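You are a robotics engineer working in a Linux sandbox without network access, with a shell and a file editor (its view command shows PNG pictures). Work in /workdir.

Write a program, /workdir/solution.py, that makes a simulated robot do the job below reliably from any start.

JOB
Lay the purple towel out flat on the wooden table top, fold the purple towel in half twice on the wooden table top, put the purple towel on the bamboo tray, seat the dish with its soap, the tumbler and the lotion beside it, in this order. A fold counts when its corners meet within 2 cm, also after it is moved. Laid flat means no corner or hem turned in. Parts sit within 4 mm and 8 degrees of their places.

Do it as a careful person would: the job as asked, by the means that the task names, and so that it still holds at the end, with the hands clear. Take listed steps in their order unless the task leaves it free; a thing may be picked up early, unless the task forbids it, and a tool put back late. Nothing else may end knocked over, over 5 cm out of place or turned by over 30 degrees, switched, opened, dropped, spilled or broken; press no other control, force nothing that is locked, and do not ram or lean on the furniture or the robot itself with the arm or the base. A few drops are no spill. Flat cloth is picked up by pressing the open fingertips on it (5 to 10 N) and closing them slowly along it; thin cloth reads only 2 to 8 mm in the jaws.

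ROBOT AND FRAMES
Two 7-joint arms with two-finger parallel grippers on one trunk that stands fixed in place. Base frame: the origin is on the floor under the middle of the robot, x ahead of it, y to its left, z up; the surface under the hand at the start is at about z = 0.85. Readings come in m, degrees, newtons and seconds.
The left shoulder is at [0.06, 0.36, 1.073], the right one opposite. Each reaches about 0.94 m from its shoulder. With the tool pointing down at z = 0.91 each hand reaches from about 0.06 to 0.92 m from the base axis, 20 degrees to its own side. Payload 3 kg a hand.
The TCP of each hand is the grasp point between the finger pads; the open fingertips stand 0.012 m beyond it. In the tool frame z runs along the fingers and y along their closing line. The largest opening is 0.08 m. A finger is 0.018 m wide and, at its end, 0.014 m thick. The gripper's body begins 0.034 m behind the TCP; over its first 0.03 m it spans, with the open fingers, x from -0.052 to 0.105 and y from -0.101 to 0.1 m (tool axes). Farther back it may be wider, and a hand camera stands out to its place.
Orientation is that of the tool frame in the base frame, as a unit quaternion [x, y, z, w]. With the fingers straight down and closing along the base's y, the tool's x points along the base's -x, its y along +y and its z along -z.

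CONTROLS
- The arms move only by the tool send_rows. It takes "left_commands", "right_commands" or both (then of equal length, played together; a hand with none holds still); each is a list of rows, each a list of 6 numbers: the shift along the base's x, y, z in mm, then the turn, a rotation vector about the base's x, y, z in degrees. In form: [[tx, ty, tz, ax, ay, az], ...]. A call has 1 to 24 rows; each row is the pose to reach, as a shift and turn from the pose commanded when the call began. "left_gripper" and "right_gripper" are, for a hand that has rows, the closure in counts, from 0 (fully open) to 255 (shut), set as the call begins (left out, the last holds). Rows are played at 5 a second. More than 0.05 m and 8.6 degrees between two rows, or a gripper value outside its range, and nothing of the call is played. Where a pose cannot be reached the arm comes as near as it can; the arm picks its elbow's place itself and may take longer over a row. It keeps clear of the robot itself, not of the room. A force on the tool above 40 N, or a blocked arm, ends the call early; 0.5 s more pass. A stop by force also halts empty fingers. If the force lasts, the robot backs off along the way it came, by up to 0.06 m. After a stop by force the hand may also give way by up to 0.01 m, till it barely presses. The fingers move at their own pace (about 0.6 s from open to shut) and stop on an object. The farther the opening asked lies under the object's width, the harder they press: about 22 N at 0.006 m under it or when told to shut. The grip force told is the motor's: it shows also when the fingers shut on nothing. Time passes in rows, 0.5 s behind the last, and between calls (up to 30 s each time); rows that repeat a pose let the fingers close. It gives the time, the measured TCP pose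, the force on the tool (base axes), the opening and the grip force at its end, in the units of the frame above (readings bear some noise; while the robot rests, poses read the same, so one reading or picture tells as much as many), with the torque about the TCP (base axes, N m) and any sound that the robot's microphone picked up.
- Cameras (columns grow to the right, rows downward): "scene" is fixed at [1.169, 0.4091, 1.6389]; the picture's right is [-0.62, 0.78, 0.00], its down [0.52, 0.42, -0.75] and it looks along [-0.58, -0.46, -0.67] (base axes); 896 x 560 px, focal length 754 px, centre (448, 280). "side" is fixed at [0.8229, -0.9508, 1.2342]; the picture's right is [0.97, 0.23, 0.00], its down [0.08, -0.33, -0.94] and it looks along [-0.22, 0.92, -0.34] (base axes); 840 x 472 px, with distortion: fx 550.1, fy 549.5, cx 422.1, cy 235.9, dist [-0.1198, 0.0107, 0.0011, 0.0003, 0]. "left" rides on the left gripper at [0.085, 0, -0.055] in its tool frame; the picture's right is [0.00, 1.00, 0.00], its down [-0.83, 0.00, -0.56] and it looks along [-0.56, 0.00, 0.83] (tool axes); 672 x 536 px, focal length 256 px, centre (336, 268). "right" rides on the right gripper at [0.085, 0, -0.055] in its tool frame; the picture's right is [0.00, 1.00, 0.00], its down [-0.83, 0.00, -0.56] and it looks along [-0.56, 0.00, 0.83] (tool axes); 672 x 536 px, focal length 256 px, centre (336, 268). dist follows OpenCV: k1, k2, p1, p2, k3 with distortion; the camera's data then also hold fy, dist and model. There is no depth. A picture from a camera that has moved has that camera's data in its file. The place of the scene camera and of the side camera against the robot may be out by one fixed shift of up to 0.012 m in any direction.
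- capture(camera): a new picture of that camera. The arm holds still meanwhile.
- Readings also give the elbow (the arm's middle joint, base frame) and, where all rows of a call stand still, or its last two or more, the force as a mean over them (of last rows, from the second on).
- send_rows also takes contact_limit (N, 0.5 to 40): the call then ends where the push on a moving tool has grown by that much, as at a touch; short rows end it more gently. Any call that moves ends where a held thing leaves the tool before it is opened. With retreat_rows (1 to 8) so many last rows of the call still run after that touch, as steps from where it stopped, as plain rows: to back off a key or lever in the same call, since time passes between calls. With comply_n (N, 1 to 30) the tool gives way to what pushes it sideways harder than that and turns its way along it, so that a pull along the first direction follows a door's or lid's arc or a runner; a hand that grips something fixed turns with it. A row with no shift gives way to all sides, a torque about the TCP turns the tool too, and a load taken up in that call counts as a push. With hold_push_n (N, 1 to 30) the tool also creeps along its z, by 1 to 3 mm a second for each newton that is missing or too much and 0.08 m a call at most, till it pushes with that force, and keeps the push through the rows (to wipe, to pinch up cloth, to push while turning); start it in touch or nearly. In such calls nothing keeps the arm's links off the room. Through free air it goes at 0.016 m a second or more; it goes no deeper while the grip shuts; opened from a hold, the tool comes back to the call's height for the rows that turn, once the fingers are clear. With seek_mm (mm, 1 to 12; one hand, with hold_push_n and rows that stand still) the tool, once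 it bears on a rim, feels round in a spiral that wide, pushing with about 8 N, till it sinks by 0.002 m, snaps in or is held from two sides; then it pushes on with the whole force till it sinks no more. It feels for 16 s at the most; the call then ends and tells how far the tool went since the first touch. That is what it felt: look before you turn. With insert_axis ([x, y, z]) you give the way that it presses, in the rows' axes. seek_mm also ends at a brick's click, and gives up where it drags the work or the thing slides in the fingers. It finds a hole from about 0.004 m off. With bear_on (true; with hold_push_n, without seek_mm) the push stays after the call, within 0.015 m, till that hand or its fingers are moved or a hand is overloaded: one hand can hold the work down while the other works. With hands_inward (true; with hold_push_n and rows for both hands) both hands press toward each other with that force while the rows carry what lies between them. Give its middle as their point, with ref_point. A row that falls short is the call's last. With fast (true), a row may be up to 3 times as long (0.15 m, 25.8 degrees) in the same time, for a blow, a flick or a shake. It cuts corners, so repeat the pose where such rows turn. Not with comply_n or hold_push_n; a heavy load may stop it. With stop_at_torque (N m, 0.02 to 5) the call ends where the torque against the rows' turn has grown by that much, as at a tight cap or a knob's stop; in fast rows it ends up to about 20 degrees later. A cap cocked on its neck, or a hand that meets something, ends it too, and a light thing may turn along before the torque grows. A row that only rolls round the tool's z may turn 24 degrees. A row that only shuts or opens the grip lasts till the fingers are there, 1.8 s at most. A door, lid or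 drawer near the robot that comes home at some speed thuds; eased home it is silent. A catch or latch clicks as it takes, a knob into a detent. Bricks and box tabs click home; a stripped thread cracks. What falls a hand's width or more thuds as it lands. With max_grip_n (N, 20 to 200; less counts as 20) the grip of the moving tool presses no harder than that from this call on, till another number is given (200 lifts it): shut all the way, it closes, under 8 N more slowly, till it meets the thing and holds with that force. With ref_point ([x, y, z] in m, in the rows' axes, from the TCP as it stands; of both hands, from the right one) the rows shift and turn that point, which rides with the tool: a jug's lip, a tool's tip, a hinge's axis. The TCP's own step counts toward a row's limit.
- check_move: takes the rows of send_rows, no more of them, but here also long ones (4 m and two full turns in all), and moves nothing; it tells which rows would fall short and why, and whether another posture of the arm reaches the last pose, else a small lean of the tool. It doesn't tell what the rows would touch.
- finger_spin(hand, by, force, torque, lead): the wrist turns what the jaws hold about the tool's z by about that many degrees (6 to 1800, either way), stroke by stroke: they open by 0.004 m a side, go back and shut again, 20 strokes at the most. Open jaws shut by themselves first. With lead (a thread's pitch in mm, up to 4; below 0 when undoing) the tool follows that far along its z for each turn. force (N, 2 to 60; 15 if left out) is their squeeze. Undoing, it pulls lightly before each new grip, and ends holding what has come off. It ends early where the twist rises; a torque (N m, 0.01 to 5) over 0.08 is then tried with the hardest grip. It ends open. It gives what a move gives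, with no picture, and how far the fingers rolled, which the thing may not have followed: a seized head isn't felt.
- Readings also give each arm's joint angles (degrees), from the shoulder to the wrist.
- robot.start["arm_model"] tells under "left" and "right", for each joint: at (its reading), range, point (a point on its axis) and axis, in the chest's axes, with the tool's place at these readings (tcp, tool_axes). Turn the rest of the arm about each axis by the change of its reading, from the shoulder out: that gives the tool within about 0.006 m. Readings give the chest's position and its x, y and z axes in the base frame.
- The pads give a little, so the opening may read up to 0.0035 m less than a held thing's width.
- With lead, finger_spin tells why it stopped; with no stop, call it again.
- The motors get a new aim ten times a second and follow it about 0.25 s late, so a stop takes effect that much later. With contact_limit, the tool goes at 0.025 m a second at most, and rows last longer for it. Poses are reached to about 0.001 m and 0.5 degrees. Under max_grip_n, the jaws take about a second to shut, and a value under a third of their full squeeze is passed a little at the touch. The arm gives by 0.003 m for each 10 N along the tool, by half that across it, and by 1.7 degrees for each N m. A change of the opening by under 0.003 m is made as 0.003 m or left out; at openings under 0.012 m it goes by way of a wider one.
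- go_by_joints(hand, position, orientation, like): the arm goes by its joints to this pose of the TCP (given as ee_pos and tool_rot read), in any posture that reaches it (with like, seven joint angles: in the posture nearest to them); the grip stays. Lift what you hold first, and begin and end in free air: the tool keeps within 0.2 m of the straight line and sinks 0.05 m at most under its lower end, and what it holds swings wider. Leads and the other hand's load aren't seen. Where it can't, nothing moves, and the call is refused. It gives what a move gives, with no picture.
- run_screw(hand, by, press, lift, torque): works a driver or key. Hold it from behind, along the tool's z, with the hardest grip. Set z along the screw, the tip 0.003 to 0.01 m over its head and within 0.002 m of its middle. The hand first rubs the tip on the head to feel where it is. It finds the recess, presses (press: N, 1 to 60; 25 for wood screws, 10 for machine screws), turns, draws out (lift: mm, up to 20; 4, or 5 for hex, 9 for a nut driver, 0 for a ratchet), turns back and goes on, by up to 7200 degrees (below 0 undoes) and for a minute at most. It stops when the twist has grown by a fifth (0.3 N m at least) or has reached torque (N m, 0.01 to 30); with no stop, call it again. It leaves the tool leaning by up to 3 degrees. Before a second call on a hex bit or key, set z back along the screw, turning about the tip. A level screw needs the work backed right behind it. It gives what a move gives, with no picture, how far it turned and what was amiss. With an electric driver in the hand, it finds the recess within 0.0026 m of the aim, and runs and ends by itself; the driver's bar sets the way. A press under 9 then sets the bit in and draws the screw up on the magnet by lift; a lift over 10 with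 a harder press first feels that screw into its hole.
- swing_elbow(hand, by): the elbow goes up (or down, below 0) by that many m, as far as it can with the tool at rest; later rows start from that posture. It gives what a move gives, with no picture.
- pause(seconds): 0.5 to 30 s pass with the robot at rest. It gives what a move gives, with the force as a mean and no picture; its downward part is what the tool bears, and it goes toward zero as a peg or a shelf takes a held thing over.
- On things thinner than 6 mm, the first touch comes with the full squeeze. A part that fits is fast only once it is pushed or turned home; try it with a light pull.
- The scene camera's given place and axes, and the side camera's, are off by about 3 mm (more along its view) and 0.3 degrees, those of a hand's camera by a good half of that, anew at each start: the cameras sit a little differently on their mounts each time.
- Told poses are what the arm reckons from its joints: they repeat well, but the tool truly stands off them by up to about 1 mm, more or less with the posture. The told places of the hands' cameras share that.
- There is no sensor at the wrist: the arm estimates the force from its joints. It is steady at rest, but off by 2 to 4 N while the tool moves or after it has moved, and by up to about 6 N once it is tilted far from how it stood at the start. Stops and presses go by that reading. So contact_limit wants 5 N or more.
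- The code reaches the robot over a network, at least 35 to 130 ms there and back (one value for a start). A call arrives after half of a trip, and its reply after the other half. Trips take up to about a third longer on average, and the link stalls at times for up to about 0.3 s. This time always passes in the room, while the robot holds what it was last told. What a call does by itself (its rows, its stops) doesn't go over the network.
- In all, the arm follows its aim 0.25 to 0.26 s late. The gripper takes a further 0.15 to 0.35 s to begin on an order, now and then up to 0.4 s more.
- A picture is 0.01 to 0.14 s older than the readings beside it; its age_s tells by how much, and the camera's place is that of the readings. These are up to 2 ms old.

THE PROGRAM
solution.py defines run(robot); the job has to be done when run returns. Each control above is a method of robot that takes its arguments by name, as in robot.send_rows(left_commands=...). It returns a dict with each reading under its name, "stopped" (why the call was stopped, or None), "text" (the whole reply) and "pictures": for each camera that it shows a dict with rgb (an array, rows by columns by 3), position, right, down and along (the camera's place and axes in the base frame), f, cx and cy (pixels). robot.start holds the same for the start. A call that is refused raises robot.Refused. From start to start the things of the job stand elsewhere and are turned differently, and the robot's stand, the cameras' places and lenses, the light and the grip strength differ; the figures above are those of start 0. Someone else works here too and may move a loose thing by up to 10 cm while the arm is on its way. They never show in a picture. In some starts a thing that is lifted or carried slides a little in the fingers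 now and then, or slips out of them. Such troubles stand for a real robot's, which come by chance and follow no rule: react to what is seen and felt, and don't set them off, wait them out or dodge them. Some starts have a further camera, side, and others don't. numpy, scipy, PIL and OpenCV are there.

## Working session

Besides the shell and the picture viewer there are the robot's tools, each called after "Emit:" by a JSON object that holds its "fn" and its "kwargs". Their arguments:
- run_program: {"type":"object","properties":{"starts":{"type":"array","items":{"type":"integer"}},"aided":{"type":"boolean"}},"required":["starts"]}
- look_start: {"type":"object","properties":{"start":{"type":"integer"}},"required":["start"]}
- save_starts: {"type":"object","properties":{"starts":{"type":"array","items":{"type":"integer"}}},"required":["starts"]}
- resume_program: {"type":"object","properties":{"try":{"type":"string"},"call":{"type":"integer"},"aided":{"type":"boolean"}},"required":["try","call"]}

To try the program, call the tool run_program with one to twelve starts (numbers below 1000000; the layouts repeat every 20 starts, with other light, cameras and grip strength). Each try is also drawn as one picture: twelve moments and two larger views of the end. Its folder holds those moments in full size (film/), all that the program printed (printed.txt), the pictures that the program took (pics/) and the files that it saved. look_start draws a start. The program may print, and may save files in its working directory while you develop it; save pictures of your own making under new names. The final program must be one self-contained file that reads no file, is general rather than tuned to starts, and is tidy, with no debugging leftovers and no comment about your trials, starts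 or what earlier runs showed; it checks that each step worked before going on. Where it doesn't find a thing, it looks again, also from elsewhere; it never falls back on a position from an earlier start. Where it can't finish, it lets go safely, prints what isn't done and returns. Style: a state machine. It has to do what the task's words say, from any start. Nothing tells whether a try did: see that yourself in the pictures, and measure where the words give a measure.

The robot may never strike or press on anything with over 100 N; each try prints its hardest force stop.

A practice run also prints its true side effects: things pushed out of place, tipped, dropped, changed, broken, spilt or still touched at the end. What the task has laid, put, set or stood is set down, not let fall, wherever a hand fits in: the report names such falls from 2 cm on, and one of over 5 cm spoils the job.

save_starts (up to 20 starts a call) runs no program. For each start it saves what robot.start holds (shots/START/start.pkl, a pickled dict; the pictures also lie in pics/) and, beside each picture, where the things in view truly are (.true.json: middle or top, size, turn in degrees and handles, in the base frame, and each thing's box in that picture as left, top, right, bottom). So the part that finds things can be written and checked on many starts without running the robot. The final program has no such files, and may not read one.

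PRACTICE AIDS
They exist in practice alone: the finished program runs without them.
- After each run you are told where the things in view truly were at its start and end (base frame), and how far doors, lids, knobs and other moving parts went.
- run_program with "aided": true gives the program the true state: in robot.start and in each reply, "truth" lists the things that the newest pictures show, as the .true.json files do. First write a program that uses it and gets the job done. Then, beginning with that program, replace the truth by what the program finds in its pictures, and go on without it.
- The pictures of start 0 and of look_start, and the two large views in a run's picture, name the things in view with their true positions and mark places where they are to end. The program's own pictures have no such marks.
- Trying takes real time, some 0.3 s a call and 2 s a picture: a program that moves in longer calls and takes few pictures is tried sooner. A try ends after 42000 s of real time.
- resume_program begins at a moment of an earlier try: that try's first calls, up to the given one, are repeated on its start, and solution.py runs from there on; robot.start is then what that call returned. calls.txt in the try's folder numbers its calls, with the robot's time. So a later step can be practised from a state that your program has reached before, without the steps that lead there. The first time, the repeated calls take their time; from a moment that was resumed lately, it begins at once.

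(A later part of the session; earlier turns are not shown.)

View /workdir/runs/053_start152/film.png

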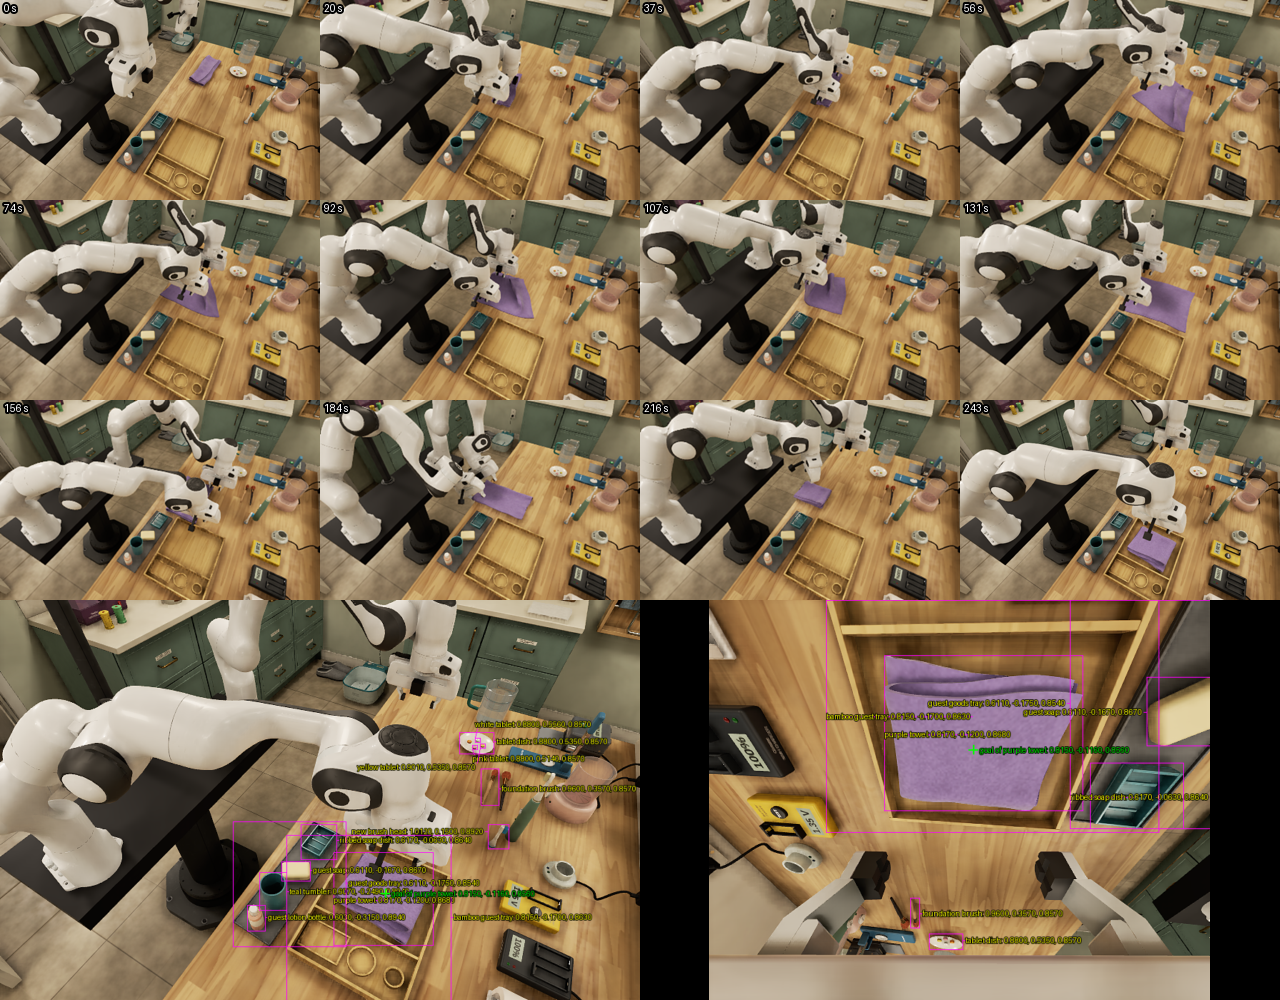

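Emit:
{"fn": "run_program", "kwargs": {"starts": [284,285,288,289,291,294,296,299,292,297,280,282]}}

```text
start 284: the program ran to its end; ended at 317 s after 214 calls; force stops 0; side effects: none; picture: runs/054_start284/film.png
truly, at the start (base frame, m): purple towel middle [0.613, 0.349, 0.862], its own corners [[0.589, 0.208, 0.853], [0.595, 0.204, 0.871], [0.686, 0.472, 0.877], [0.616, 0.499, 0.853]], 31% lying open; wooden table top top [0.885, -0.15, 0.85], turned -90.0 degrees; bamboo tray top [0.765, -0.166, 0.856], turned -90.0 degrees; ribbed soap dish middle [0.556, -0.118, 0.864], turned -3.0 degrees; guest soap middle [0.551, -0.222, 0.867], turned -58.0 degrees; teal tumbler middle [0.547, -0.304, 0.894], turned -93.0 degrees; guest lotion bottle middle [0.543, -0.37, 0.894], turned -93.0 degrees; guest goods tray middle [0.55, -0.23, 0.854], turned -93.0 degrees; bamboo guest tray middle [0.765, -0.22, 0.863], turned -90.0 degrees
truly, at the end (base frame, m): purple towel middle [0.765, -0.165, 0.868], its own corners [[0.673, -0.239, 0.871], [0.674, -0.226, 0.877], [0.678, -0.228, 0.859], [0.678, -0.234, 0.865]], 27% lying open; wooden table top top [0.885, -0.15, 0.85], turned -90.0 degrees; bamboo tray top [0.765, -0.166, 0.856], turned -90.0 degrees; ribbed soap dish middle [0.697, -0.328, 0.865], turned -90.0 degrees; guest soap middle [0.695, -0.328, 0.877], turned -90.0 degrees; teal tumbler middle [0.784, -0.327, 0.895], turned -93.0 degrees; guest lotion bottle middle [0.853, -0.327, 0.895], turned -92.0 degrees; bamboo guest tray middle [0.765, -0.219, 0.863], turned -90.0 degrees; guest goods tray middle [0.55, -0.23, 0.854], turned -93.0 degrees; orange tablet middle [0.809, 0.485, 0.857], turned 90.0 degrees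; pink tablet middle [0.83, 0.464, 0.857], turned 90.0 degrees; tablet dish middle [0.83, 0.485, 0.857], turned 90.0 degrees; white tablet middle [0.83, 0.506, 0.857], turned 90.0 degrees; yellow tablet middle [0.851, 0.485, 0.857], turned 90.0 degrees; foundation brush middle [0.91, 0.307, 0.857], turned 87.0 degrees; nail lamp start button middle [1.067, -0.401, 0.958], slid to -0.0 (shut 0.0, open 0.003)
truly, parts that move: nail lamp start button slides from 0 (shut) to 3 (open) mm: -0 at the start, -0 to -0 on the way, -0 at the end; tweezers leg turns from 6 (shut) to 0 (open) degrees: -0 at the start, -0 to -0 on the way, -0 at the end; battery tester button slides from 0 (shut) to 3 (open) mm: -0 at the start, -0 to -0 on the way, -0 at the end; toothbrush button slides from 0 (shut) to 3 (open) mm: -0 at the start, -0 to -0 on the way, -0 at the end
Done.

start 285: the program ran to its end; ended at 312 s after 224 calls; force stops 0; side effects: none; picture: runs/054_start285/film.png
truly, at the start (base frame, m): purple towel middle [0.672, 0.428, 0.862], its own corners [[0.669, 0.285, 0.853], [0.676, 0.282, 0.871], [0.726, 0.561, 0.878], [0.654, 0.577, 0.853]], 31% lying open; wooden table top top [0.885, -0.1, 0.85], turned -90.0 degrees; bamboo tray top [0.765, -0.116, 0.856], turned -90.0 degrees; ribbed soap dish middle [0.546, -0.081, 0.864], turned 4.0 degrees; guest soap middle [0.554, -0.185, 0.867], turned -51.0 degrees; teal tumbler middle [0.561, -0.267, 0.894], turned -86.0 degrees; guest lotion bottle middle [0.566, -0.332, 0.894], turned -86.0 degrees; guest goods tray middle [0.555, -0.193, 0.854], turned -86.0 degrees; bamboo guest tray middle [0.765, -0.17, 0.863], turned -90.0 degrees
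truly, at the end (base frame, m): purple towel middle [0.758, -0.118, 0.868], its own corners [[0.667, -0.186, 0.871], [0.668, -0.174, 0.878], [0.66, -0.177, 0.862], [0.667, -0.18, 0.866]], 28% lying open; wooden table top top [0.885, -0.1, 0.85], turned -90.0 degrees; bamboo tray top [0.765, -0.116, 0.856], turned -90.0 degrees; ribbed soap dish middle [0.697, -0.278, 0.865], turned -90.0 degrees; guest soap middle [0.697, -0.278, 0.877], turned -90.0 degrees; teal tumbler middle [0.783, -0.277, 0.895], turned -86.0 degrees; guest lotion bottle middle [0.853, -0.278, 0.895], turned -86.0 degrees; bamboo guest tray middle [0.765, -0.17, 0.863], turned -90.0 degrees; guest goods tray middle [0.555, -0.193, 0.854], turned -86.0 degrees; orange tablet middle [0.809, 0.535, 0.857], turned 90.0 degrees; pink tablet middle [0.83, 0.514, 0.857], turned 90.0 degrees; tablet dish middle [0.83, 0.535, 0.857], turned 90.0 degrees; white tablet middle [0.83, 0.556, 0.857], turned 90.0 degrees; yellow tablet middle [0.851, 0.535, 0.857], turned 90.0 degrees; foundation brush middle [0.91, 0.357, 0.857], turned 87.0 degrees; nail lamp start button middle [1.067, -0.351, 0.958], slid to -0.0 (shut 0.0, open 0.003)
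truly, parts that move: nail lamp start button slides from 0 (shut) to 3 (open) mm: -0 at the start, -0 to -0 on the way, -0 at the end; tweezers leg turns from 6 (shut) to 0 (open) degrees: -0 at the start, -0 to -0 on the way, -0 at the end; battery tester button slides from 0 (shut) to 3 (open) mm: -0 at the start, -0 to -0 on the way, -0 at the end; toothbrush button slides from 0 (shut) to 3 (open) mm: -0 at the start, -0 to -0 on the way, -0 at the end
Done.

start 288: the program ran to its end; ended at 335 s after 225 calls; force stops 0; side effects: none; picture: runs/054_start288/film.png
truly, at the start (base frame, m): purple towel middle [0.601, 0.437, 0.862], its own corners [[0.604, 0.294, 0.853], [0.611, 0.291, 0.871], [0.65, 0.572, 0.878], [0.576, 0.585, 0.853]], 31% lying open; wooden table top top [0.835, -0.15, 0.85], turned -90.0 degrees; bamboo tray top [0.715, -0.166, 0.856], turned -90.0 degrees; ribbed soap dish middle [0.515, -0.108, 0.864], turned 0.0 degrees; guest soap middle [0.515, -0.212, 0.867], turned -55.0 degrees; teal tumbler middle [0.515, -0.294, 0.894], turned -90.0 degrees; guest lotion bottle middle [0.543, -0.358, 0.894], turned 152.0 degrees; bamboo guest tray middle [0.715, -0.22, 0.863], turned -90.0 degrees; guest goods tray middle [0.515, -0.22, 0.854], turned -90.0 degrees; nail lamp start button middle [1.017, -0.401, 0.958], slid to -0.0 (shut 0.0, open 0.003)
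truly, at the end (base frame, m): purple towel middle [0.71, -0.17, 0.868], its own corners [[0.618, -0.239, 0.871], [0.617, -0.226, 0.878], [0.616, -0.232, 0.861], [0.621, -0.235, 0.866]], 27% lying open; wooden table top top [0.835, -0.15, 0.85], turned -90.0 degrees; bamboo tray top [0.715, -0.166, 0.856], turned -90.0 degrees; ribbed soap dish middle [0.646, -0.329, 0.865], turned 90.0 degrees; guest soap middle [0.646, -0.329, 0.877], turned -90.0 degrees; teal tumbler middle [0.734, -0.328, 0.895], turned -89.0 degrees; guest lotion bottle middle [0.802, -0.327, 0.895], turned 152.0 degrees; bamboo guest tray middle [0.715, -0.22, 0.863], turned -90.0 degrees; guest goods tray middle [0.515, -0.22, 0.854], turned -90.0 degrees; orange tablet middle [0.759, 0.485, 0.857], turned 90.0 degrees; pink tablet middle [0.78, 0.464, 0.857], turned 90.0 degrees; tablet dish middle [0.78, 0.485, 0.857], turned 90.0 degrees; white tablet middle [0.78, 0.506, 0.857], turned 90.0 degrees; yellow tablet middle [0.801, 0.485, 0.857], turned 90.0 degrees; foundation brush middle [0.86, 0.307, 0.857], turned 87.0 degrees; nail lamp start button middle [1.017, -0.401, 0.958], slid to -0.0 (shut 0.0, open 0.003)
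truly, parts that move: nail lamp start button slides from 0 (shut) to 3 (open) mm: -0 at the start, -0 to -0 on the way, -0 at the end; tweezers leg turns from 6 (shut) to 0 (open) degrees: -0 at the start, -0 to -0 on the way, -0 at the end; battery tester button slides from 0 (shut) to 3 (open) mm: -0 at the start, -0 to -0 on the way, -0 at the end
Done.

start 289: the program ran to its end; ended at 333 s after 240 calls; force stops 0; side effects: none; picture: runs/054_start289/film.png
truly, at the start (base frame, m): purple towel middle [0.596, 0.427, 0.862], its own corners [[0.64, 0.291, 0.853], [0.647, 0.29, 0.871], [0.604, 0.57, 0.877], [0.53, 0.561, 0.853]], 31% lying open; wooden table top top [0.835, -0.15, 0.85], turned -90.0 degrees; bamboo tray top [0.715, -0.166, 0.856], turned -90.0 degrees; ribbed soap dish middle [0.506, -0.125, 0.864], turned -1.0 degrees; guest soap middle [0.505, -0.229, 0.867], turned -56.0 degrees; teal tumbler middle [0.504, -0.311, 0.894], turned -91.0 degrees; guest lotion bottle middle [0.503, -0.377, 0.894], turned -91.0 degrees; guest goods tray middle [0.505, -0.237, 0.854], turned -91.0 degrees; foundation brush middle [0.86, 0.307, 0.857], turned 87.0 degrees; worn brush head middle [0.948, 0.15, 1.043], turned -90.0 degrees; pink tablet middle [0.78, 0.464, 0.857], turned 90.0 degrees; toothbrush button middle [0.935, 0.15, 0.95], slid to -0.0 (shut 0.0, open 0.003); orange tablet middle [0.759, 0.485, 0.857], turned 90.0 degrees; powder brush middle [0.9, 0.307, 0.86], turned 94.0 degrees; tablet dish middle [0.78, 0.485, 0.857], turned 90.0 degrees; bamboo guest tray middle [0.715, -0.22, 0.863], turned -90.0 degrees
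truly, at the end (base frame, m): purple towel middle [0.712, -0.168, 0.868], its own corners [[0.622, -0.238, 0.87], [0.62, -0.228, 0.878], [0.621, -0.229, 0.86], [0.624, -0.234, 0.865]], 27% lying open; wooden table top top [0.835, -0.15, 0.85], turned -90.0 degrees; bamboo tray top [0.715, -0.166, 0.856], turned -90.0 degrees; ribbed soap dish middle [0.647, -0.328, 0.865], turned -90.0 degrees; guest soap middle [0.647, -0.329, 0.877], turned -90.0 degrees; teal tumbler middle [0.734, -0.328, 0.895], turned -91.0 degrees; guest lotion bottle middle [0.803, -0.327, 0.895], turned -90.0 degrees; bamboo guest tray middle [0.715, -0.22, 0.863], turned -90.0 degrees; guest goods tray middle [0.505, -0.237, 0.854], turned -91.0 degrees; orange tablet middle [0.759, 0.485, 0.857], turned 90.0 degrees; pink tablet middle [0.78, 0.464, 0.857], turned 90.0 degrees; tablet dish middle [0.78, 0.485, 0.857], turned 90.0 degrees; white tablet middle [0.78, 0.506, 0.857], turned 90.0 degrees; yellow tablet middle [0.801, 0.485, 0.857], turned 90.0 degrees; foundation brush middle [0.86, 0.307, 0.857], turned 87.0 degrees; nail lamp start button middle [1.017, -0.401, 0.958], slid to -0.0 (shut 0.0, open 0.003)
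truly, parts that move: toothbrush button slides from 0 (shut) to 3 (open) mm: -0 at the start, -0 to -0 on the way, -0 at the end; nail lamp start button slides from 0 (shut) to 3 (open) mm: -0 at the start, -0 to -0 on the way, -0 at the end; tweezers leg turns from 6 (shut) to 0 (open) degrees: -0 at the start, -0 to -0 on the way, -0 at the end; battery tester button slides from 0 (shut) to 3 (open) mm: -0 at the start, -0 to -0 on the way, -0 at the end
Done.

start 291: the program ran to its end; ended at 291 s after 205 calls; force stops 0; side effects: none; picture: runs/054_start291/film.png
truly, at the start (base frame, m): purple towel middle [0.547, 0.232, 0.862], its own corners [[0.593, 0.096, 0.853], [0.601, 0.095, 0.871], [0.553, 0.375, 0.878], [0.479, 0.365, 0.853]], 31% lying open; wooden table top top [0.785, -0.3, 0.85], turned -90.0 degrees; bamboo tray top [0.665, -0.317, 0.856], turned -90.0 degrees; ribbed soap dish middle [0.467, -0.257, 0.864], turned -3.0 degrees; guest soap middle [0.461, -0.36, 0.867], turned -58.0 degrees; teal tumbler middle [0.457, -0.442, 0.894], turned -93.0 degrees; guest lotion bottle middle [0.453, -0.508, 0.894], turned -93.0 degrees; guest goods tray middle [0.461, -0.368, 0.854], turned -93.0 degrees; bamboo guest tray middle [0.665, -0.37, 0.863], turned -90.0 degrees
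truly, at the end (base frame, m): purple towel middle [0.669, -0.315, 0.868], its own corners [[0.584, -0.388, 0.869], [0.584, -0.38, 0.877], [0.573, -0.375, 0.862], [0.583, -0.384, 0.864]], 28% lying open; wooden table top top [0.785, -0.3, 0.85], turned -90.0 degrees; bamboo tray top [0.665, -0.317, 0.856], turned -90.0 degrees; ribbed soap dish middle [0.597, -0.477, 0.865], turned -90.0 degrees; guest soap middle [0.596, -0.478, 0.877], turned -89.0 degrees; teal tumbler middle [0.685, -0.478, 0.895], turned -93.0 degrees; guest lotion bottle middle [0.752, -0.478, 0.895], turned -93.0 degrees; bamboo guest tray middle [0.665, -0.37, 0.863], turned -90.0 degrees; orange tablet middle [0.709, 0.335, 0.857], turned 90.0 degrees; tablet dish middle [0.73, 0.335, 0.857], turned 90.0 degrees; guest goods tray middle [0.461, -0.368, 0.854], turned -93.0 degrees; foundation brush middle [0.81, 0.157, 0.857], turned 87.0 degrees; powder brush middle [0.85, 0.157, 0.86], turned 94.0 degrees; water jug middle [0.717, 0.5, 0.915], turned 180.0 degrees; nail lamp start button middle [0.967, -0.551, 0.958], slid to -0.0 (shut 0.0, open 0.003); toothbrush button middle [0.885, 0.0, 0.95], slid to -0.0 (shut 0.0, open 0.003)
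truly, parts that move: nail lamp start button slides from 0 (shut) to 3 (open) mm: -0 at the start, -0 to -0 on the way, -0 at the end; toothbrush button slides from 0 (shut) to 3 (open) mm: -0 at the start, -0 to -0 on the way, -0 at the end; battery tester button slides from 0 (shut) to 3 (open) mm: -0 at the start, -0 to -0 on the way, -0 at the end; tweezers leg turns from 6 (shut) to 0 (open) degrees: -0 at the start, -0 to -0 on the way, -0 at the end
Done.

start 294: the program ran to its end; ended at 303 s after 223 calls; force stops 0; side effects: none; picture: runs/054_start294/film.png
truly, at the start (base frame, m): purple towel middle [0.607, 0.227, 0.862], its own corners [[0.652, 0.091, 0.853], [0.659, 0.09, 0.871], [0.614, 0.37, 0.877], [0.54, 0.361, 0.853]], 31% lying open; wooden table top top [0.885, -0.25, 0.85], turned -90.0 degrees; bamboo tray top [0.765, -0.266, 0.856], turned -90.0 degrees; ribbed soap dish middle [0.545, -0.209, 0.864], turned 2.0 degrees; guest soap middle [0.549, -0.313, 0.867], turned -53.0 degrees; teal tumbler middle [0.552, -0.395, 0.894], turned -88.0 degrees; guest lotion bottle middle [0.554, -0.461, 0.894], turned -88.0 degrees; guest goods tray middle [0.549, -0.321, 0.854], turned -88.0 degrees; orange tablet middle [0.809, 0.385, 0.857], turned 90.0 degrees; pink tablet middle [0.83, 0.364, 0.857], turned 90.0 degrees; foundation brush middle [0.91, 0.207, 0.857], turned 87.0 degrees; bamboo guest tray middle [0.765, -0.32, 0.863], turned -90.0 degrees; tablet dish middle [0.83, 0.385, 0.857], turned 90.0 degrees; white tablet middle [0.83, 0.406, 0.857], turned 90.0 degrees; yellow tablet middle [0.851, 0.385, 0.857], turned 90.0 degrees; worn brush head middle [0.998, 0.05, 1.043], turned -90.0 degrees
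truly, at the end (base frame, m): purple towel middle [0.758, -0.266, 0.868], its own corners [[0.667, -0.337, 0.87], [0.667, -0.326, 0.877], [0.669, -0.328, 0.859], [0.672, -0.334, 0.864]], 27% lying open; wooden table top top [0.885, -0.25, 0.85], turned -90.0 degrees; bamboo tray top [0.765, -0.266, 0.856], turned -90.0 degrees; ribbed soap dish middle [0.696, -0.427, 0.865], turned 90.0 degrees; guest soap middle [0.696, -0.427, 0.877], turned -90.0 degrees; teal tumbler middle [0.784, -0.427, 0.895], turned -84.0 degrees; guest lotion bottle middle [0.853, -0.427, 0.895], turned -87.0 degrees; bamboo guest tray middle [0.765, -0.32, 0.863], turned -90.0 degrees; guest goods tray middle [0.549, -0.321, 0.854], turned -88.0 degrees; orange tablet middle [0.809, 0.385, 0.857], turned 90.0 degrees; pink tablet middle [0.83, 0.364, 0.857], turned 90.0 degrees; tablet dish middle [0.83, 0.385, 0.857], turned 90.0 degrees; white tablet middle [0.83, 0.406, 0.857], turned 90.0 degrees; yellow tablet middle [0.851, 0.385, 0.857], turned 90.0 degrees; foundation brush middle [0.91, 0.207, 0.857], turned 87.0 degrees; powder brush middle [0.95, 0.207, 0.86], turned 94.0 degrees
truly, parts that move: nail lamp start button slides from 0 (shut) to 3 (open) mm: -0 at the start, -0 to -0 on the way, -0 at the end; tweezers leg turns from 6 (shut) to 0 (open) degrees: -0 at the start, -0 to -0 on the way, -0 at the end; battery tester button slides from 0 (shut) to 3 (open) mm: -0 at the start, -0 to -0 on the way, -0 at the end
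take_item: the tumbler is no longer there
Done.

start 296: the program ran to its end; ended at 312 s after 214 calls; force stops 0; side effects: none; picture: runs/054_start296/film.png
truly, at the start (base frame, m): purple towel middle [0.628, 0.323, 0.862], its own corners [[0.635, 0.181, 0.853], [0.642, 0.177, 0.871], [0.673, 0.459, 0.878], [0.599, 0.47, 0.853]], 31% lying open; wooden table top top [0.885, -0.15, 0.85], turned -90.0 degrees; bamboo tray top [0.765, -0.166, 0.856], turned -90.0 degrees; ribbed soap dish middle [0.552, -0.128, 0.864], turned -2.0 degrees; guest soap middle [0.548, -0.232, 0.867], turned -57.0 degrees; teal tumbler middle [0.544, -0.314, 0.894], turned -92.0 degrees; guest lotion bottle middle [0.542, -0.38, 0.894], turned -92.0 degrees; guest goods tray middle [0.547, -0.24, 0.854], turned -92.0 degrees; bamboo guest tray middle [0.765, -0.22, 0.863], turned -90.0 degrees; orange tablet middle [0.809, 0.485, 0.857], turned 90.0 degrees; pink tablet middle [0.83, 0.464, 0.857], turned 90.0 degrees; tablet dish middle [0.83, 0.485, 0.857], turned 90.0 degrees; white tablet middle [0.83, 0.506, 0.857], turned 90.0 degrees; yellow tablet middle [0.851, 0.485, 0.857], turned 90.0 degrees
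truly, at the end (base frame, m): purple towel middle [0.769, -0.165, 0.868], its own corners [[0.677, -0.239, 0.87], [0.679, -0.227, 0.878], [0.68, -0.226, 0.859], [0.68, -0.232, 0.865]], 27% lying open; wooden table top top [0.885, -0.15, 0.85], turned -90.0 degrees; bamboo tray top [0.765, -0.166, 0.856], turned -90.0 degrees; ribbed soap dish middle [0.697, -0.328, 0.865], turned -90.0 degrees; guest soap middle [0.697, -0.328, 0.877], turned -90.0 degrees; teal tumbler middle [0.785, -0.327, 0.895], turned -92.0 degrees; guest lotion bottle middle [0.853, -0.327, 0.895], turned -92.0 degrees; bamboo guest tray middle [0.765, -0.22, 0.863], turned -90.0 degrees; guest goods tray middle [0.547, -0.24, 0.854], turned -92.0 degrees; orange tablet middle [0.809, 0.485, 0.857], turned 90.0 degrees; pink tablet middle [0.83, 0.464, 0.857], turned 90.0 degrees; tablet dish middle [0.83, 0.485, 0.857], turned 90.0 degrees; white tablet middle [0.83, 0.506, 0.857], turned 90.0 degrees; yellow tablet middle [0.851, 0.485, 0.857], turned 90.0 degrees; foundation brush middle [0.91, 0.307, 0.857], turned 87.0 degrees; nail lamp start button middle [1.067, -0.401, 0.958], slid to -0.0 (shut 0.0, open 0.003)
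truly, parts that move: nail lamp start button slides from 0 (shut) to 3 (open) mm: -0 at the start, -0 to -0 on the way, -0 at the end; tweezers leg turns from 6 (shut) to 0 (open) degrees: -0 at the start, -0 to -0 on the way, -0 at the end; battery tester button slides from 0 (shut) to 3 (open) mm: -0 at the start, -0 to -0 on the way, -0 at the end; toothbrush button slides from 0 (shut) to 3 (open) mm: -0 at the start, -0 to -0 on the way, -0 at the end
Done.

start 299: the program ran to its end; ended at 301 s after 214 calls; force stops 0; side effects: none; picture: runs/054_start299/film.png
truly, at the start (base frame, m): purple towel middle [0.624, 0.351, 0.862], its own corners [[0.624, 0.208, 0.853], [0.631, 0.205, 0.871], [0.675, 0.485, 0.878], [0.602, 0.5, 0.853]], 31% lying open; wooden table top top [0.835, -0.2, 0.85], turned -90.0 degrees; bamboo tray top [0.715, -0.216, 0.856], turned -90.0 degrees; ribbed soap dish middle [0.494, -0.182, 0.864], turned 0.0 degrees; guest soap middle [0.495, -0.286, 0.867], turned -55.0 degrees; teal tumbler middle [0.495, -0.368, 0.894], turned -90.0 degrees; guest lotion bottle middle [0.496, -0.434, 0.894], turned -90.0 degrees; guest goods tray middle [0.495, -0.294, 0.854], turned -90.0 degrees; bamboo guest tray middle [0.715, -0.27, 0.863], turned -90.0 degrees; worn brush head middle [0.948, 0.1, 1.043], turned -90.0 degrees
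truly, at the end (base frame, m): purple towel middle [0.714, -0.218, 0.868], its own corners [[0.625, -0.292, 0.869], [0.626, -0.282, 0.877], [0.623, -0.279, 0.861], [0.629, -0.286, 0.864]], 28% lying open; wooden table top top [0.835, -0.2, 0.85], turned -90.0 degrees; bamboo tray top [0.715, -0.216, 0.856], turned -90.0 degrees; ribbed soap dish middle [0.647, -0.378, 0.865], turned 90.0 degrees; guest soap middle [0.648, -0.378, 0.877], turned -89.0 degrees; teal tumbler middle [0.735, -0.377, 0.895], turned -90.0 degrees; guest lotion bottle middle [0.803, -0.377, 0.895], turned -89.0 degrees; bamboo guest tray middle [0.715, -0.27, 0.863], turned -90.0 degrees; guest goods tray middle [0.495, -0.294, 0.854], turned -90.0 degrees; orange tablet middle [0.759, 0.435, 0.857], turned 90.0 degrees; pink tablet middle [0.78, 0.414, 0.857], turned 90.0 degrees; tablet dish middle [0.78, 0.435, 0.857], turned 90.0 degrees; white tablet middle [0.78, 0.456, 0.857], turned 90.0 degrees; yellow tablet middle [0.801, 0.435, 0.857], turned 90.0 degrees; foundation brush middle [0.86, 0.257, 0.857], turned 87.0 degrees; nail lamp start button middle [1.017, -0.451, 0.958], slid to -0.0 (shut 0.0, open 0.003)
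truly, parts that move: nail lamp start button slides from 0 (shut) to 3 (open) mm: -0 at the start, -0 to -0 on the way, -0 at the end; tweezers leg turns from 6 (shut) to 0 (open) degrees: -0 at the start, -0 to -0 on the way, -0 at the end; toothbrush button slides from 0 (shut) to 3 (open) mm: -0 at the start, -0 to -0 on the way, -0 at the end; battery tester button slides from 0 (shut) to 3 (open) mm: -0 at the start, -0 to -0 on the way, -0 at the end
Done.

start 292: the program ran to its end; ended at 303 s after 223 calls; force stops 0; side effects: none; picture: runs/054_start292/film.png
truly, at the start (base frame, m): purple towel middle [0.683, 0.444, 0.862], its own corners [[0.679, 0.301, 0.853], [0.686, 0.298, 0.871], [0.738, 0.576, 0.878], [0.665, 0.593, 0.853]], 31% lying open; wooden table top top [0.935, -0.1, 0.85], turned -90.0 degrees; bamboo tray top [0.815, -0.116, 0.856], turned -90.0 degrees; ribbed soap dish middle [0.617, -0.063, 0.864], turned -3.0 degrees; guest soap middle [0.611, -0.167, 0.867], turned -58.0 degrees; teal tumbler middle [0.607, -0.249, 0.894], turned -93.0 degrees; guest lotion bottle middle [0.603, -0.315, 0.894], turned -93.0 degrees; guest goods tray middle [0.611, -0.175, 0.854], turned -93.0 degrees; bamboo guest tray middle [0.815, -0.17, 0.863], turned -90.0 degrees; orange tablet middle [0.859, 0.535, 0.857], turned 90.0 degrees; pink tablet middle [0.88, 0.514, 0.857], turned 90.0 degrees; tablet dish middle [0.88, 0.535, 0.857], turned 90.0 degrees; white tablet middle [0.88, 0.556, 0.857], turned 90.0 degrees; yellow tablet middle [0.901, 0.535, 0.857], turned 90.0 degrees; foundation brush middle [0.96, 0.357, 0.857], turned 87.0 degrees
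truly, at the end (base frame, m): purple towel middle [0.81, -0.117, 0.868], its own corners [[0.718, -0.19, 0.87], [0.72, -0.179, 0.877], [0.719, -0.177, 0.86], [0.719, -0.181, 0.865]], 28% lying open; wooden table top top [0.935, -0.1, 0.85], turned -90.0 degrees; bamboo tray top [0.815, -0.116, 0.856], turned -90.0 degrees; ribbed soap dish middle [0.746, -0.279, 0.865], turned -90.0 degrees; guest soap middle [0.746, -0.279, 0.877], turned -90.0 degrees; teal tumbler middle [0.834, -0.277, 0.895], turned -93.0 degrees; guest lotion bottle middle [0.904, -0.277, 0.895], turned -94.0 degrees; bamboo guest tray middle [0.815, -0.17, 0.863], turned -90.0 degrees; guest goods tray middle [0.611, -0.175, 0.854], turned -93.0 degrees; orange tablet middle [0.859, 0.535, 0.857], turned 90.0 degrees; pink tablet middle [0.88, 0.514, 0.857], turned 90.0 degrees; tablet dish middle [0.88, 0.535, 0.857], turned 90.0 degrees; white tablet middle [0.88, 0.556, 0.857], turned 90.0 degrees; yellow tablet middle [0.901, 0.535, 0.857], turned 90.0 degrees; foundation brush middle [0.96, 0.357, 0.857], turned 87.0 degrees; powder brush middle [1.0, 0.357, 0.86], turned 94.0 degrees
truly, parts that move: nail lamp start button slides from 0 (shut) to 3 (open) mm: -0 at the start, -0 to -0 on the way, -0 at the end; tweezers leg turns from 6 (shut) to 0 (open) degrees: -0 at the start, -0 to -0 on the way, -0 at the end; battery tester button slides from 0 (shut) to 3 (open) mm: -0 at the start, -0 to -0 on the way, -0 at the end; toothbrush button slides from 0 (shut) to 3 (open) mm: -0 at the start, -0 to -0 on the way, -0 at the end
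Done.

start 297: the program ran to its end; ended at 543 s after 404 calls; force stops 0; side effects: none; picture: runs/054_start297/film.png
truly, at the start (base frame, m): purple towel middle [0.706, 0.242, 0.862], its own corners [[0.727, 0.101, 0.853], [0.734, 0.098, 0.871], [0.737, 0.381, 0.878], [0.663, 0.386, 0.853]], 31% lying open; wooden table top top [0.935, -0.25, 0.85], turned -90.0 degrees; bamboo tray top [0.815, -0.267, 0.856], turned -90.0 degrees; ribbed soap dish middle [0.62, -0.235, 0.864], turned -2.0 degrees; guest soap middle [0.617, -0.339, 0.867], turned -57.0 degrees; teal tumbler middle [0.614, -0.421, 0.894], turned -92.0 degrees; guest lotion bottle middle [0.611, -0.487, 0.894], turned -92.0 degrees; guest goods tray middle [0.616, -0.347, 0.854], turned -92.0 degrees; bamboo guest tray middle [0.815, -0.32, 0.863], turned -90.0 degrees
truly, at the end (base frame, m): purple towel middle [0.809, -0.265, 0.868], its own corners [[0.719, -0.336, 0.87], [0.718, -0.325, 0.878], [0.717, -0.329, 0.861], [0.723, -0.335, 0.864]], 27% lying open; wooden table top top [0.935, -0.25, 0.85], turned -90.0 degrees; bamboo tray top [0.815, -0.267, 0.856], turned -90.0 degrees; ribbed soap dish middle [0.747, -0.428, 0.865], turned -90.0 degrees; guest soap middle [0.748, -0.427, 0.877], turned -90.0 degrees; teal tumbler middle [0.833, -0.428, 0.895], turned -93.0 degrees; guest lotion bottle middle [0.886, -0.438, 0.896], turned -77.0 degrees; guest goods tray middle [0.616, -0.347, 0.854], turned -92.0 degrees; bamboo guest tray middle [0.815, -0.32, 0.863], turned -90.0 degrees; pink tablet middle [0.88, 0.364, 0.857], turned 90.0 degrees; tablet dish middle [0.88, 0.385, 0.857], turned 90.0 degrees; foundation brush middle [0.96, 0.207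, 0.857], turned 87.0 degrees; powder brush middle [1.0, 0.207, 0.86], turned 94.0 degrees; water jug middle [0.867, 0.55, 0.915], turned 180.0 degrees; toothbrush button middle [1.035, 0.05, 0.95], slid to -0.0 (shut 0.0, open 0.003); worn brush head middle [1.048, 0.05, 1.043], turned -90.0 degrees
truly, parts that move: nail lamp start button slides from 0 (shut) to 3 (open) mm: -0 at the start, -0 to -0 on the way, -0 at the end; tweezers leg turns from 6 (shut) to 0 (open) degrees: -0 at the start, -0 to -0 on the way, -0 at the end; battery tester button slides from 0 (shut) to 3 (open) mm: -0 at the start, -0 to -0 on the way, -0 at the end; toothbrush button slides from 0 (shut) to 3 (open) mm: -0 at the start, -0 to -0 on the way, -0 at the end; brush washer start button slides from 0 (shut) to 3 (open) mm: -0 at the start, -0 to -0 on the way, -0 at the end; uv sanitizer start button slides from 0 (shut) to 3 (open) mm: -0 at the start, -0 to -0 on the way, -0 at the end; uv sanitizer lid turns from 0 (shut) to 105 (open) degrees: -0 at the start, -0 to -0 on the way, -0 at the end
put_item: stopped in row 17 (right hand): the held thing left the tool; the commanded pose is now the measured one
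stand_up: the toppled lotion is no longer there
find_item: the lotion is not to be seen
find_item: the lotion is not to be seen
find_item: the lotion is not to be seen
find_item: the lotion is not to be seen
find_item: the lotion is not to be seen
find_item: the lotion is not to be seen
find_item: the lotion is not to be seen
find_item: the lotion is not to be seen
find_item: it found no way there; nothing moved
find_item: the lotion is not to be seen
Not done: seat the lotion

start 280: the program ran to its end; ended at 306 s after 213 calls; force stops 0; side effects: none; picture: runs/054_start280/film.png
truly, at the start (base frame, m): purple towel middle [0.654, 0.28, 0.862], its own corners [[0.699, 0.144, 0.853], [0.707, 0.143, 0.871], [0.661, 0.423, 0.877], [0.587, 0.414, 0.853]], 31% lying open; wooden table top top [0.935, -0.3, 0.85], turned -90.0 degrees; bamboo tray top [0.815, -0.316, 0.856], turned -90.0 degrees; ribbed soap dish middle [0.608, -0.259, 0.864], turned 1.0 degrees; guest soap middle [0.611, -0.363, 0.867], turned -54.0 degrees; teal tumbler middle [0.613, -0.444, 0.894], turned -89.0 degrees; guest lotion bottle middle [0.592, -0.506, 0.894], turned -99.0 degrees; guest goods tray middle [0.611, -0.371, 0.854], turned -89.0 degrees; orange tablet middle [0.859, 0.335, 0.857], turned 90.0 degrees; pink tablet middle [0.88, 0.314, 0.857], turned 90.0 degrees; tablet dish middle [0.88, 0.335, 0.857], turned 90.0 degrees; white tablet middle [0.88, 0.356, 0.857], turned 90.0 degrees; yellow tablet middle [0.901, 0.335, 0.857], turned 90.0 degrees; foundation brush middle [0.96, 0.157, 0.857], turned 87.0 degrees; powder brush middle [1.0, 0.157, 0.86], turned 94.0 degrees; water jug middle [0.867, 0.5, 0.915], turned -180.0 degrees
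truly, at the end (base frame, m): purple towel middle [0.813, -0.318, 0.868], its own corners [[0.717, -0.388, 0.869], [0.723, -0.38, 0.876], [0.719, -0.374, 0.861], [0.723, -0.384, 0.863]], 27% lying open; wooden table top top [0.935, -0.3, 0.85], turned -90.0 degrees; bamboo tray top [0.815, -0.316, 0.856], turned -90.0 degrees; ribbed soap dish middle [0.747, -0.478, 0.865], turned 90.0 degrees; guest soap middle [0.747, -0.477, 0.877], turned -90.0 degrees; teal tumbler middle [0.834, -0.478, 0.895], turned -88.0 degrees; guest lotion bottle middle [0.903, -0.478, 0.895], turned -100.0 degrees; bamboo guest tray middle [0.815, -0.37, 0.863], turned -90.0 degrees; guest goods tray middle [0.611, -0.371, 0.854], turned -89.0 degrees; tablet dish middle [0.88, 0.335, 0.857], turned 90.0 degrees; foundation brush middle [0.96, 0.157, 0.857], turned 87.0 degrees; powder brush middle [1.0, 0.157, 0.86], turned 94.0 degrees; water jug middle [0.867, 0.5, 0.915], turned -180.0 degrees; nail lamp start button middle [1.117, -0.551, 0.958], slid to -0.0 (shut 0.0, open 0.003); nail lamp middle [1.15, -0.515, 0.903], turned -90.0 degrees; battery charger middle [1.145, -0.315, 0.869], turned -90.0 degrees
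truly, parts that move: nail lamp start button slides from 0 (shut) to 3 (open) mm: -0 at the start, -0 to -0 on the way, -0 at the end; tweezers leg turns from 6 (shut) to 0 (open) degrees: -0 at the start, -0 to -0 on the way, -0 at the end; battery tester button slides from 0 (shut) to 3 (open) mm: -0 at the start, -0 to -0 on the way, -0 at the end; toothbrush button slides from 0 (shut) to 3 (open) mm: -0 at the start, -0 to -0 on the way, -0 at the end; brush washer start button slides from 0 (shut) to 3 (open) mm: -0 at the start, -0 to -0 on the way, -0 at the end
Done.

start 282: the program ran to its end; ended at 315 s after 221 calls; force stops 0; side effects: none; picture: runs/054_start282/film.png
truly, at the start (base frame, m): purple towel middle [0.507, 0.228, 0.862], its own corners [[0.495, 0.086, 0.853], [0.501, 0.082, 0.871], [0.569, 0.357, 0.877], [0.498, 0.378, 0.853]], 31% lying open; wooden table top top [0.785, -0.3, 0.85], turned -90.0 degrees; bamboo tray top [0.665, -0.316, 0.856], turned -90.0 degrees; ribbed soap dish middle [0.46, -0.247, 0.864], turned 1.0 degrees; guest soap middle [0.462, -0.351, 0.867], turned -54.0 degrees; teal tumbler middle [0.447, -0.441, 0.894], turned 179.0 degrees; guest lotion bottle middle [0.465, -0.499, 0.894], turned -89.0 degrees; guest goods tray middle [0.462, -0.359, 0.854], turned -89.0 degrees; bamboo guest tray middle [0.665, -0.37, 0.863], turned -90.0 degrees
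truly, at the end (base frame, m): purple towel middle [0.657, -0.318, 0.868], its own corners [[0.572, -0.384, 0.871], [0.57, -0.376, 0.877], [0.561, -0.38, 0.862], [0.567, -0.388, 0.865]], 29% lying open; wooden table top top [0.785, -0.3, 0.85], turned -90.0 degrees; bamboo tray top [0.665, -0.316, 0.856], turned -90.0 degrees; ribbed soap dish middle [0.597, -0.478, 0.865], turned 90.0 degrees; guest soap middle [0.597, -0.478, 0.877], turned -90.0 degrees; teal tumbler middle [0.684, -0.478, 0.895], turned 179.0 degrees; guest lotion bottle middle [0.753, -0.477, 0.895], turned -88.0 degrees; bamboo guest tray middle [0.665, -0.37, 0.863], turned -90.0 degrees; tablet dish middle [0.73, 0.335, 0.857], turned 90.0 degrees; guest goods tray middle [0.462, -0.359, 0.854], turned -89.0 degrees; foundation brush middle [0.81, 0.157, 0.857], turned 87.0 degrees; powder brush middle [0.85, 0.157, 0.86], turned 94.0 degrees; water jug middle [0.717, 0.5, 0.915], turned -180.0 degrees; nail lamp start button middle [0.967, -0.551, 0.958], slid to -0.0 (shut 0.0, open 0.003); toothbrush button middle [0.885, 0.0, 0.95], slid to -0.0 (shut 0.0, open 0.003); worn brush head middle [0.898, 0.0, 1.043], turned -90.0 degrees
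truly, parts that move: nail lamp start button slides from 0 (shut) to 3 (open) mm: -0 at the start, -0 to -0 on the way, -0 at the end; toothbrush button slides from 0 (shut) to 3 (open) mm: -0 at the start, -0 to -0 on the way, -0 at the end; battery tester button slides from 0 (shut) to 3 (open) mm: -0 at the start, -0 to -0 on the way, -0 at the end; tweezers leg turns from 6 (shut) to 0 (open) degrees: -0 at the start, -0 to -0 on the way, -0 at the end
fold_twice: a pose was out of reach
Done.
```

View /workdir/runs/054_start297/film.png

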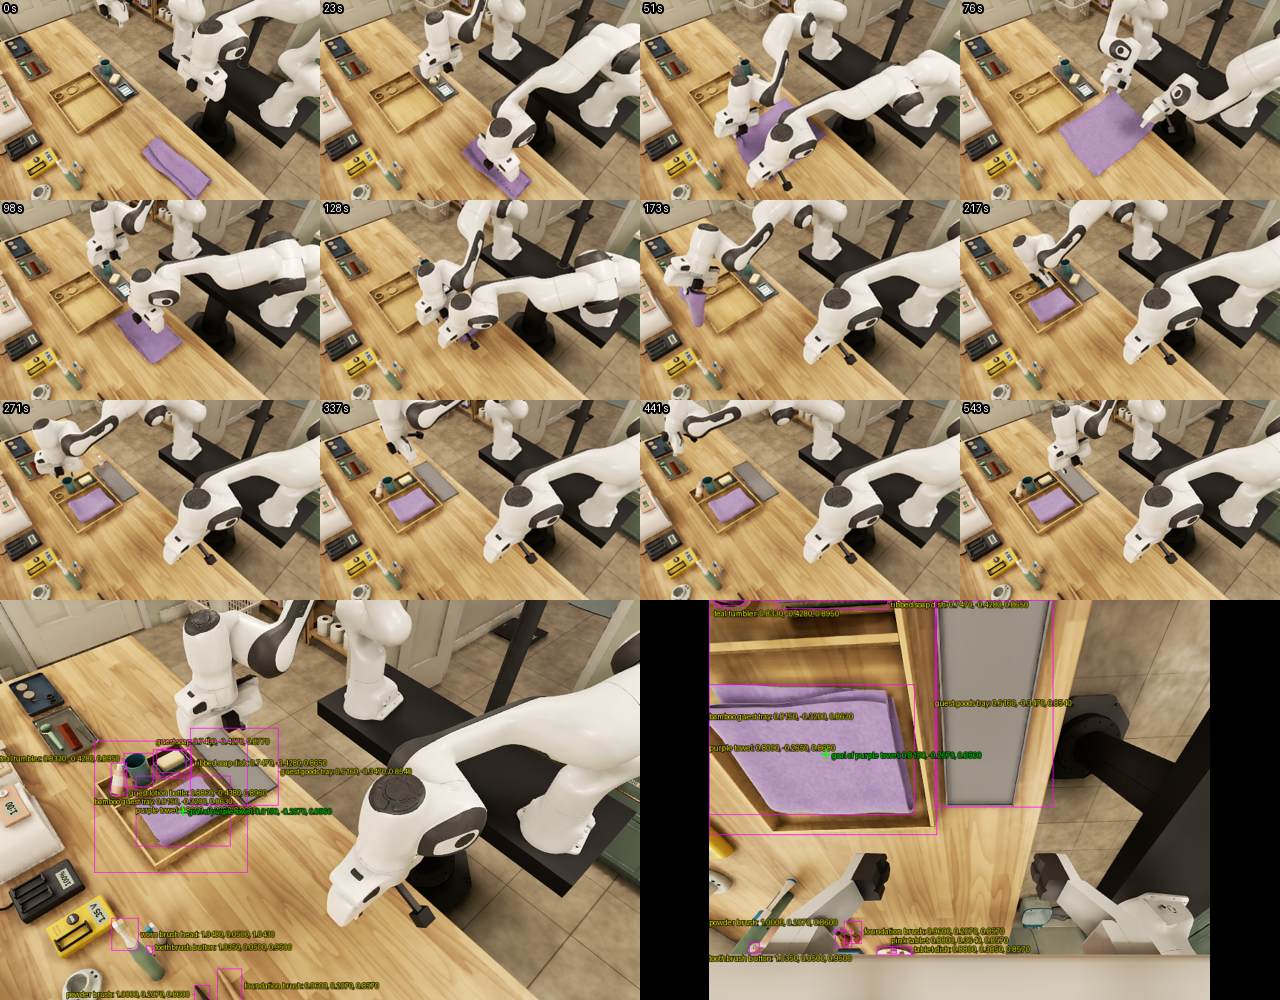

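```bash
cd /workdir && sed -n 200,262p runs/054_start297/calls.txt | tr '\n' ';'; ls runs/054_start297/pics | grep png | tr '\n' ' '; cat dev/mont.py; cat dev/pics.py
```

```text
200 277.0 s capture;201 282.4 s send_rows;202 283.4 s pause;203 283.6 s capture;204 284.9 s send_rows;205 286.4 s send_rows;206 287.8 s send_rows;207 291.9 s send_rows;208 293.1 s send_rows;209 294.5 s send_rows;210 299.6 s send_rows;211 300.7 s pause;212 300.8 s capture;213 302.1 s send_rows;214 303.2 s pause;215 303.3 s capture;216 305.4 s send_rows;217 306.4 s pause;218 306.6 s capture;219 308.2 s send_rows;220 309.4 s pause;221 309.5 s capture;222 313.5 s send_rows;223 314.6 s pause;224 314.7 s capture;225 319.1 s send_rows;226 320.2 s pause;227 320.3 s capture;228 321.7 s send_rows;229 323.0 s send_rows;230 326.8 s send_rows;231 327.9 s pause;232 328.0 s capture;233 329.3 s send_rows;234 330.4 s pause;235 330.5 s capture;236 332.6 s send_rows;237 333.7 s pause;238 333.8 s capture;239 335.4 s send_rows;240 336.6 s pause;241 336.7 s capture;242 340.6 s send_rows;243 341.7 s pause;244 341.8 s capture;245 343.3 s send_rows;246 344.1 s send_rows;247 346.6 s send_rows;248 347.6 s pause;249 347.8 s capture;250 349.8 s send_rows;251 350.9 s pause;252 351.0 s capture;253 353.9 s send_rows;254 355.0 s pause;255 355.1 s capture;256 357.5 s send_rows;257 358.6 s pause;258 358.7 s capture;259 361.4 s send_rows;260 362.9 s send_rows;261 364.3 s send_rows;262 365.4 s pause;000_left.png 000_right.png 000_scene.png 000_side.png 003_right.png 004_left.png 008_right.png 012_right.png 017_left.png 020_left.png 030_left.png 034_left.png 035_right.png 052_left.png 053_right.png 056_right.png 057_left.png 066_left.png 067_right.png 075_left.png 076_right.png 085_left.png 086_right.png 091_left.png 099_left.png 100_right.png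 108_left.png 109_right.png 117_left.png 118_right.png 123_right.png 131_right.png 135_right.png 143_right.png 152_right.png 159_right.png 162_right.png 166_right.png 173_right.png 180_right.png 189_right.png 192_right.png 196_right.png 202_right.png 210_right.png 213_right.png 216_right.png 223_right.png 231_right.png 234_right.png 237_right.png 248_right.png 251_right.png 254_right.png 257_right.png 260_right.png 264_right.png 269_right.png 272_right.png 275_right.png 279_right.png 282_right.png 287_right.png 290_right.png 294_right.png 297_right.png 302_right.png 305_right.png 308_right.png 312_right.png 317_right.png 320_right.png 323_right.png 326_right.png 330_right.png 335_right.png 338_right.png 341_right.png 344_right.png 348_right.png 353_right.png 356_right.png 359_right.png 362_right.png 365_right.png 371_right.png 374_right.png 377_right.png 380_right.png 383_right.png 389_right.png 392_right.png 395_right.png 398_right.png 401_right.png 406_right.png 410_right.png 413_right.png 416_right.png 419_right.png 427_right.png 431_right.png 434_right.png 437_right.png 440_right.png 443_right.png 446_right.png import sys,cv2,numpy as np
def mont(ims,cols,w=None,labels=None):
    out=[]
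    for k,im in enumerate(ims):
        if isinstance(im,str): im=cv2.imread(im)
        if im is None: im=np.zeros((100,100,3),np.uint8)
        if im.ndim==2: im=cv2.cvtColor(im,cv2.COLOR_GRAY2BGR)
        if w: im=cv2.resize(im,(w,int(im.shape[0]*w/im.shape[1])),interpolation=cv2.INTER_AREA if w<im.shape[1] else cv2.INTER_CUBIC)
        im=im.copy()
        if labels: 
            cv2.putText(im,str(labels[k]),(4,18),0,0.55,(0,0,0),3);cv2.putText(im,str(labels[k]),(4,18),0,0.55,(0,255,255),1)
        out.append(im)
    H=max(i.shape[0] for i in out);W=max(i.shape[1] for i in out)
    rows=(len(out)+cols-1)//cols
    M=np.zeros((H*rows,W*cols,3),np.uint8)
    for k,im in enumerate(out):
        M[k//cols*H:k//cols*H+im.shape[0],k%cols*W:k%cols*W+im.shape[1]]=im
    return M
if __name__=='__main__':
    o,cols,w=sys.argv[1],int(sys.argv[2]),int(sys.argv[3])
    fs=sys.argv[4:]
    cv2.imwrite(o,mont(fs,cols,w,['/'.join(f.split('/')[-3::2]) for f in fs]))
import json,glob,os,cv2,numpy as np
def pics(run):
    """list of (tag, cam, picture dict, info) for the PIC lines of a run folder"""
    files=[f for f in sorted(glob.glob(f'runs/{run}/pics/*.png')) if not os.path.basename(f).startswith('000_')]
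    out=[]; k=0
    for l in open(f'runs/{run}/log.txt'):
        if not l.startswith('PIC '): continue
        head=l[:l.index('{')].split(); info=json.loads(l[l.index('{'):])
        if len(head)>4 and head[-2]=='open': info['open']=float(head[-1]); head=head[:-2]
        out.append(dict(tag=' '.join(head[2:-1]),cam=head[-1],file=files[k],info=info)); k+=1
    return out
def load(f):
    j=json.load(open(f.replace('.png','.json'))); j={k:(np.array(v) if isinstance(v,list) else v) for k,v in j.items()}; j['rgb']=cv2.imread(f)[:,:,::-1].copy(); return j
def tr(p,name):
    for t in p['info']['truth']:
        if t['name']==name: return t
def get(run,tag,cam=None,k=0):
    return [p for p in pics(run) if p['tag']==tag and cam in (None,p['cam'])][k]
```

```bash
cd /workdir && P=runs/054_start297/pics; python dev/mont.py /tmp/s.png 3 520 $P/210_right.png $P/213_right.png $P/216_right.png $P/223_right.png $P/231_right.png $P/234_right.png; ls $P | sed -n '88,110p' | tr '\n' ' '; cat $P/213_right.json
```

```text
202_right.png 210_right.json 210_right.png 213_right.json 213_right.png 216_right.json 216_right.png 223_right.json 223_right.png 231_right.json 231_right.png 234_right.json 234_right.png 237_right.json 237_right.png 248_right.json 248_right.png 251_right.json 251_right.png 254_right.json 254_right.png 257_right.json 257_right.png {"position": [0.5693, -0.3788, 1.1244], "right": [-0.0027, 1.0, -0.0033], "down": [0.8266, 0.0041, 0.5628], "along": [0.5628, -0.0012, -0.8266], "f": 256.3, "cx": 336.0, "cy": 268.0, "age_s": 0.035}
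```

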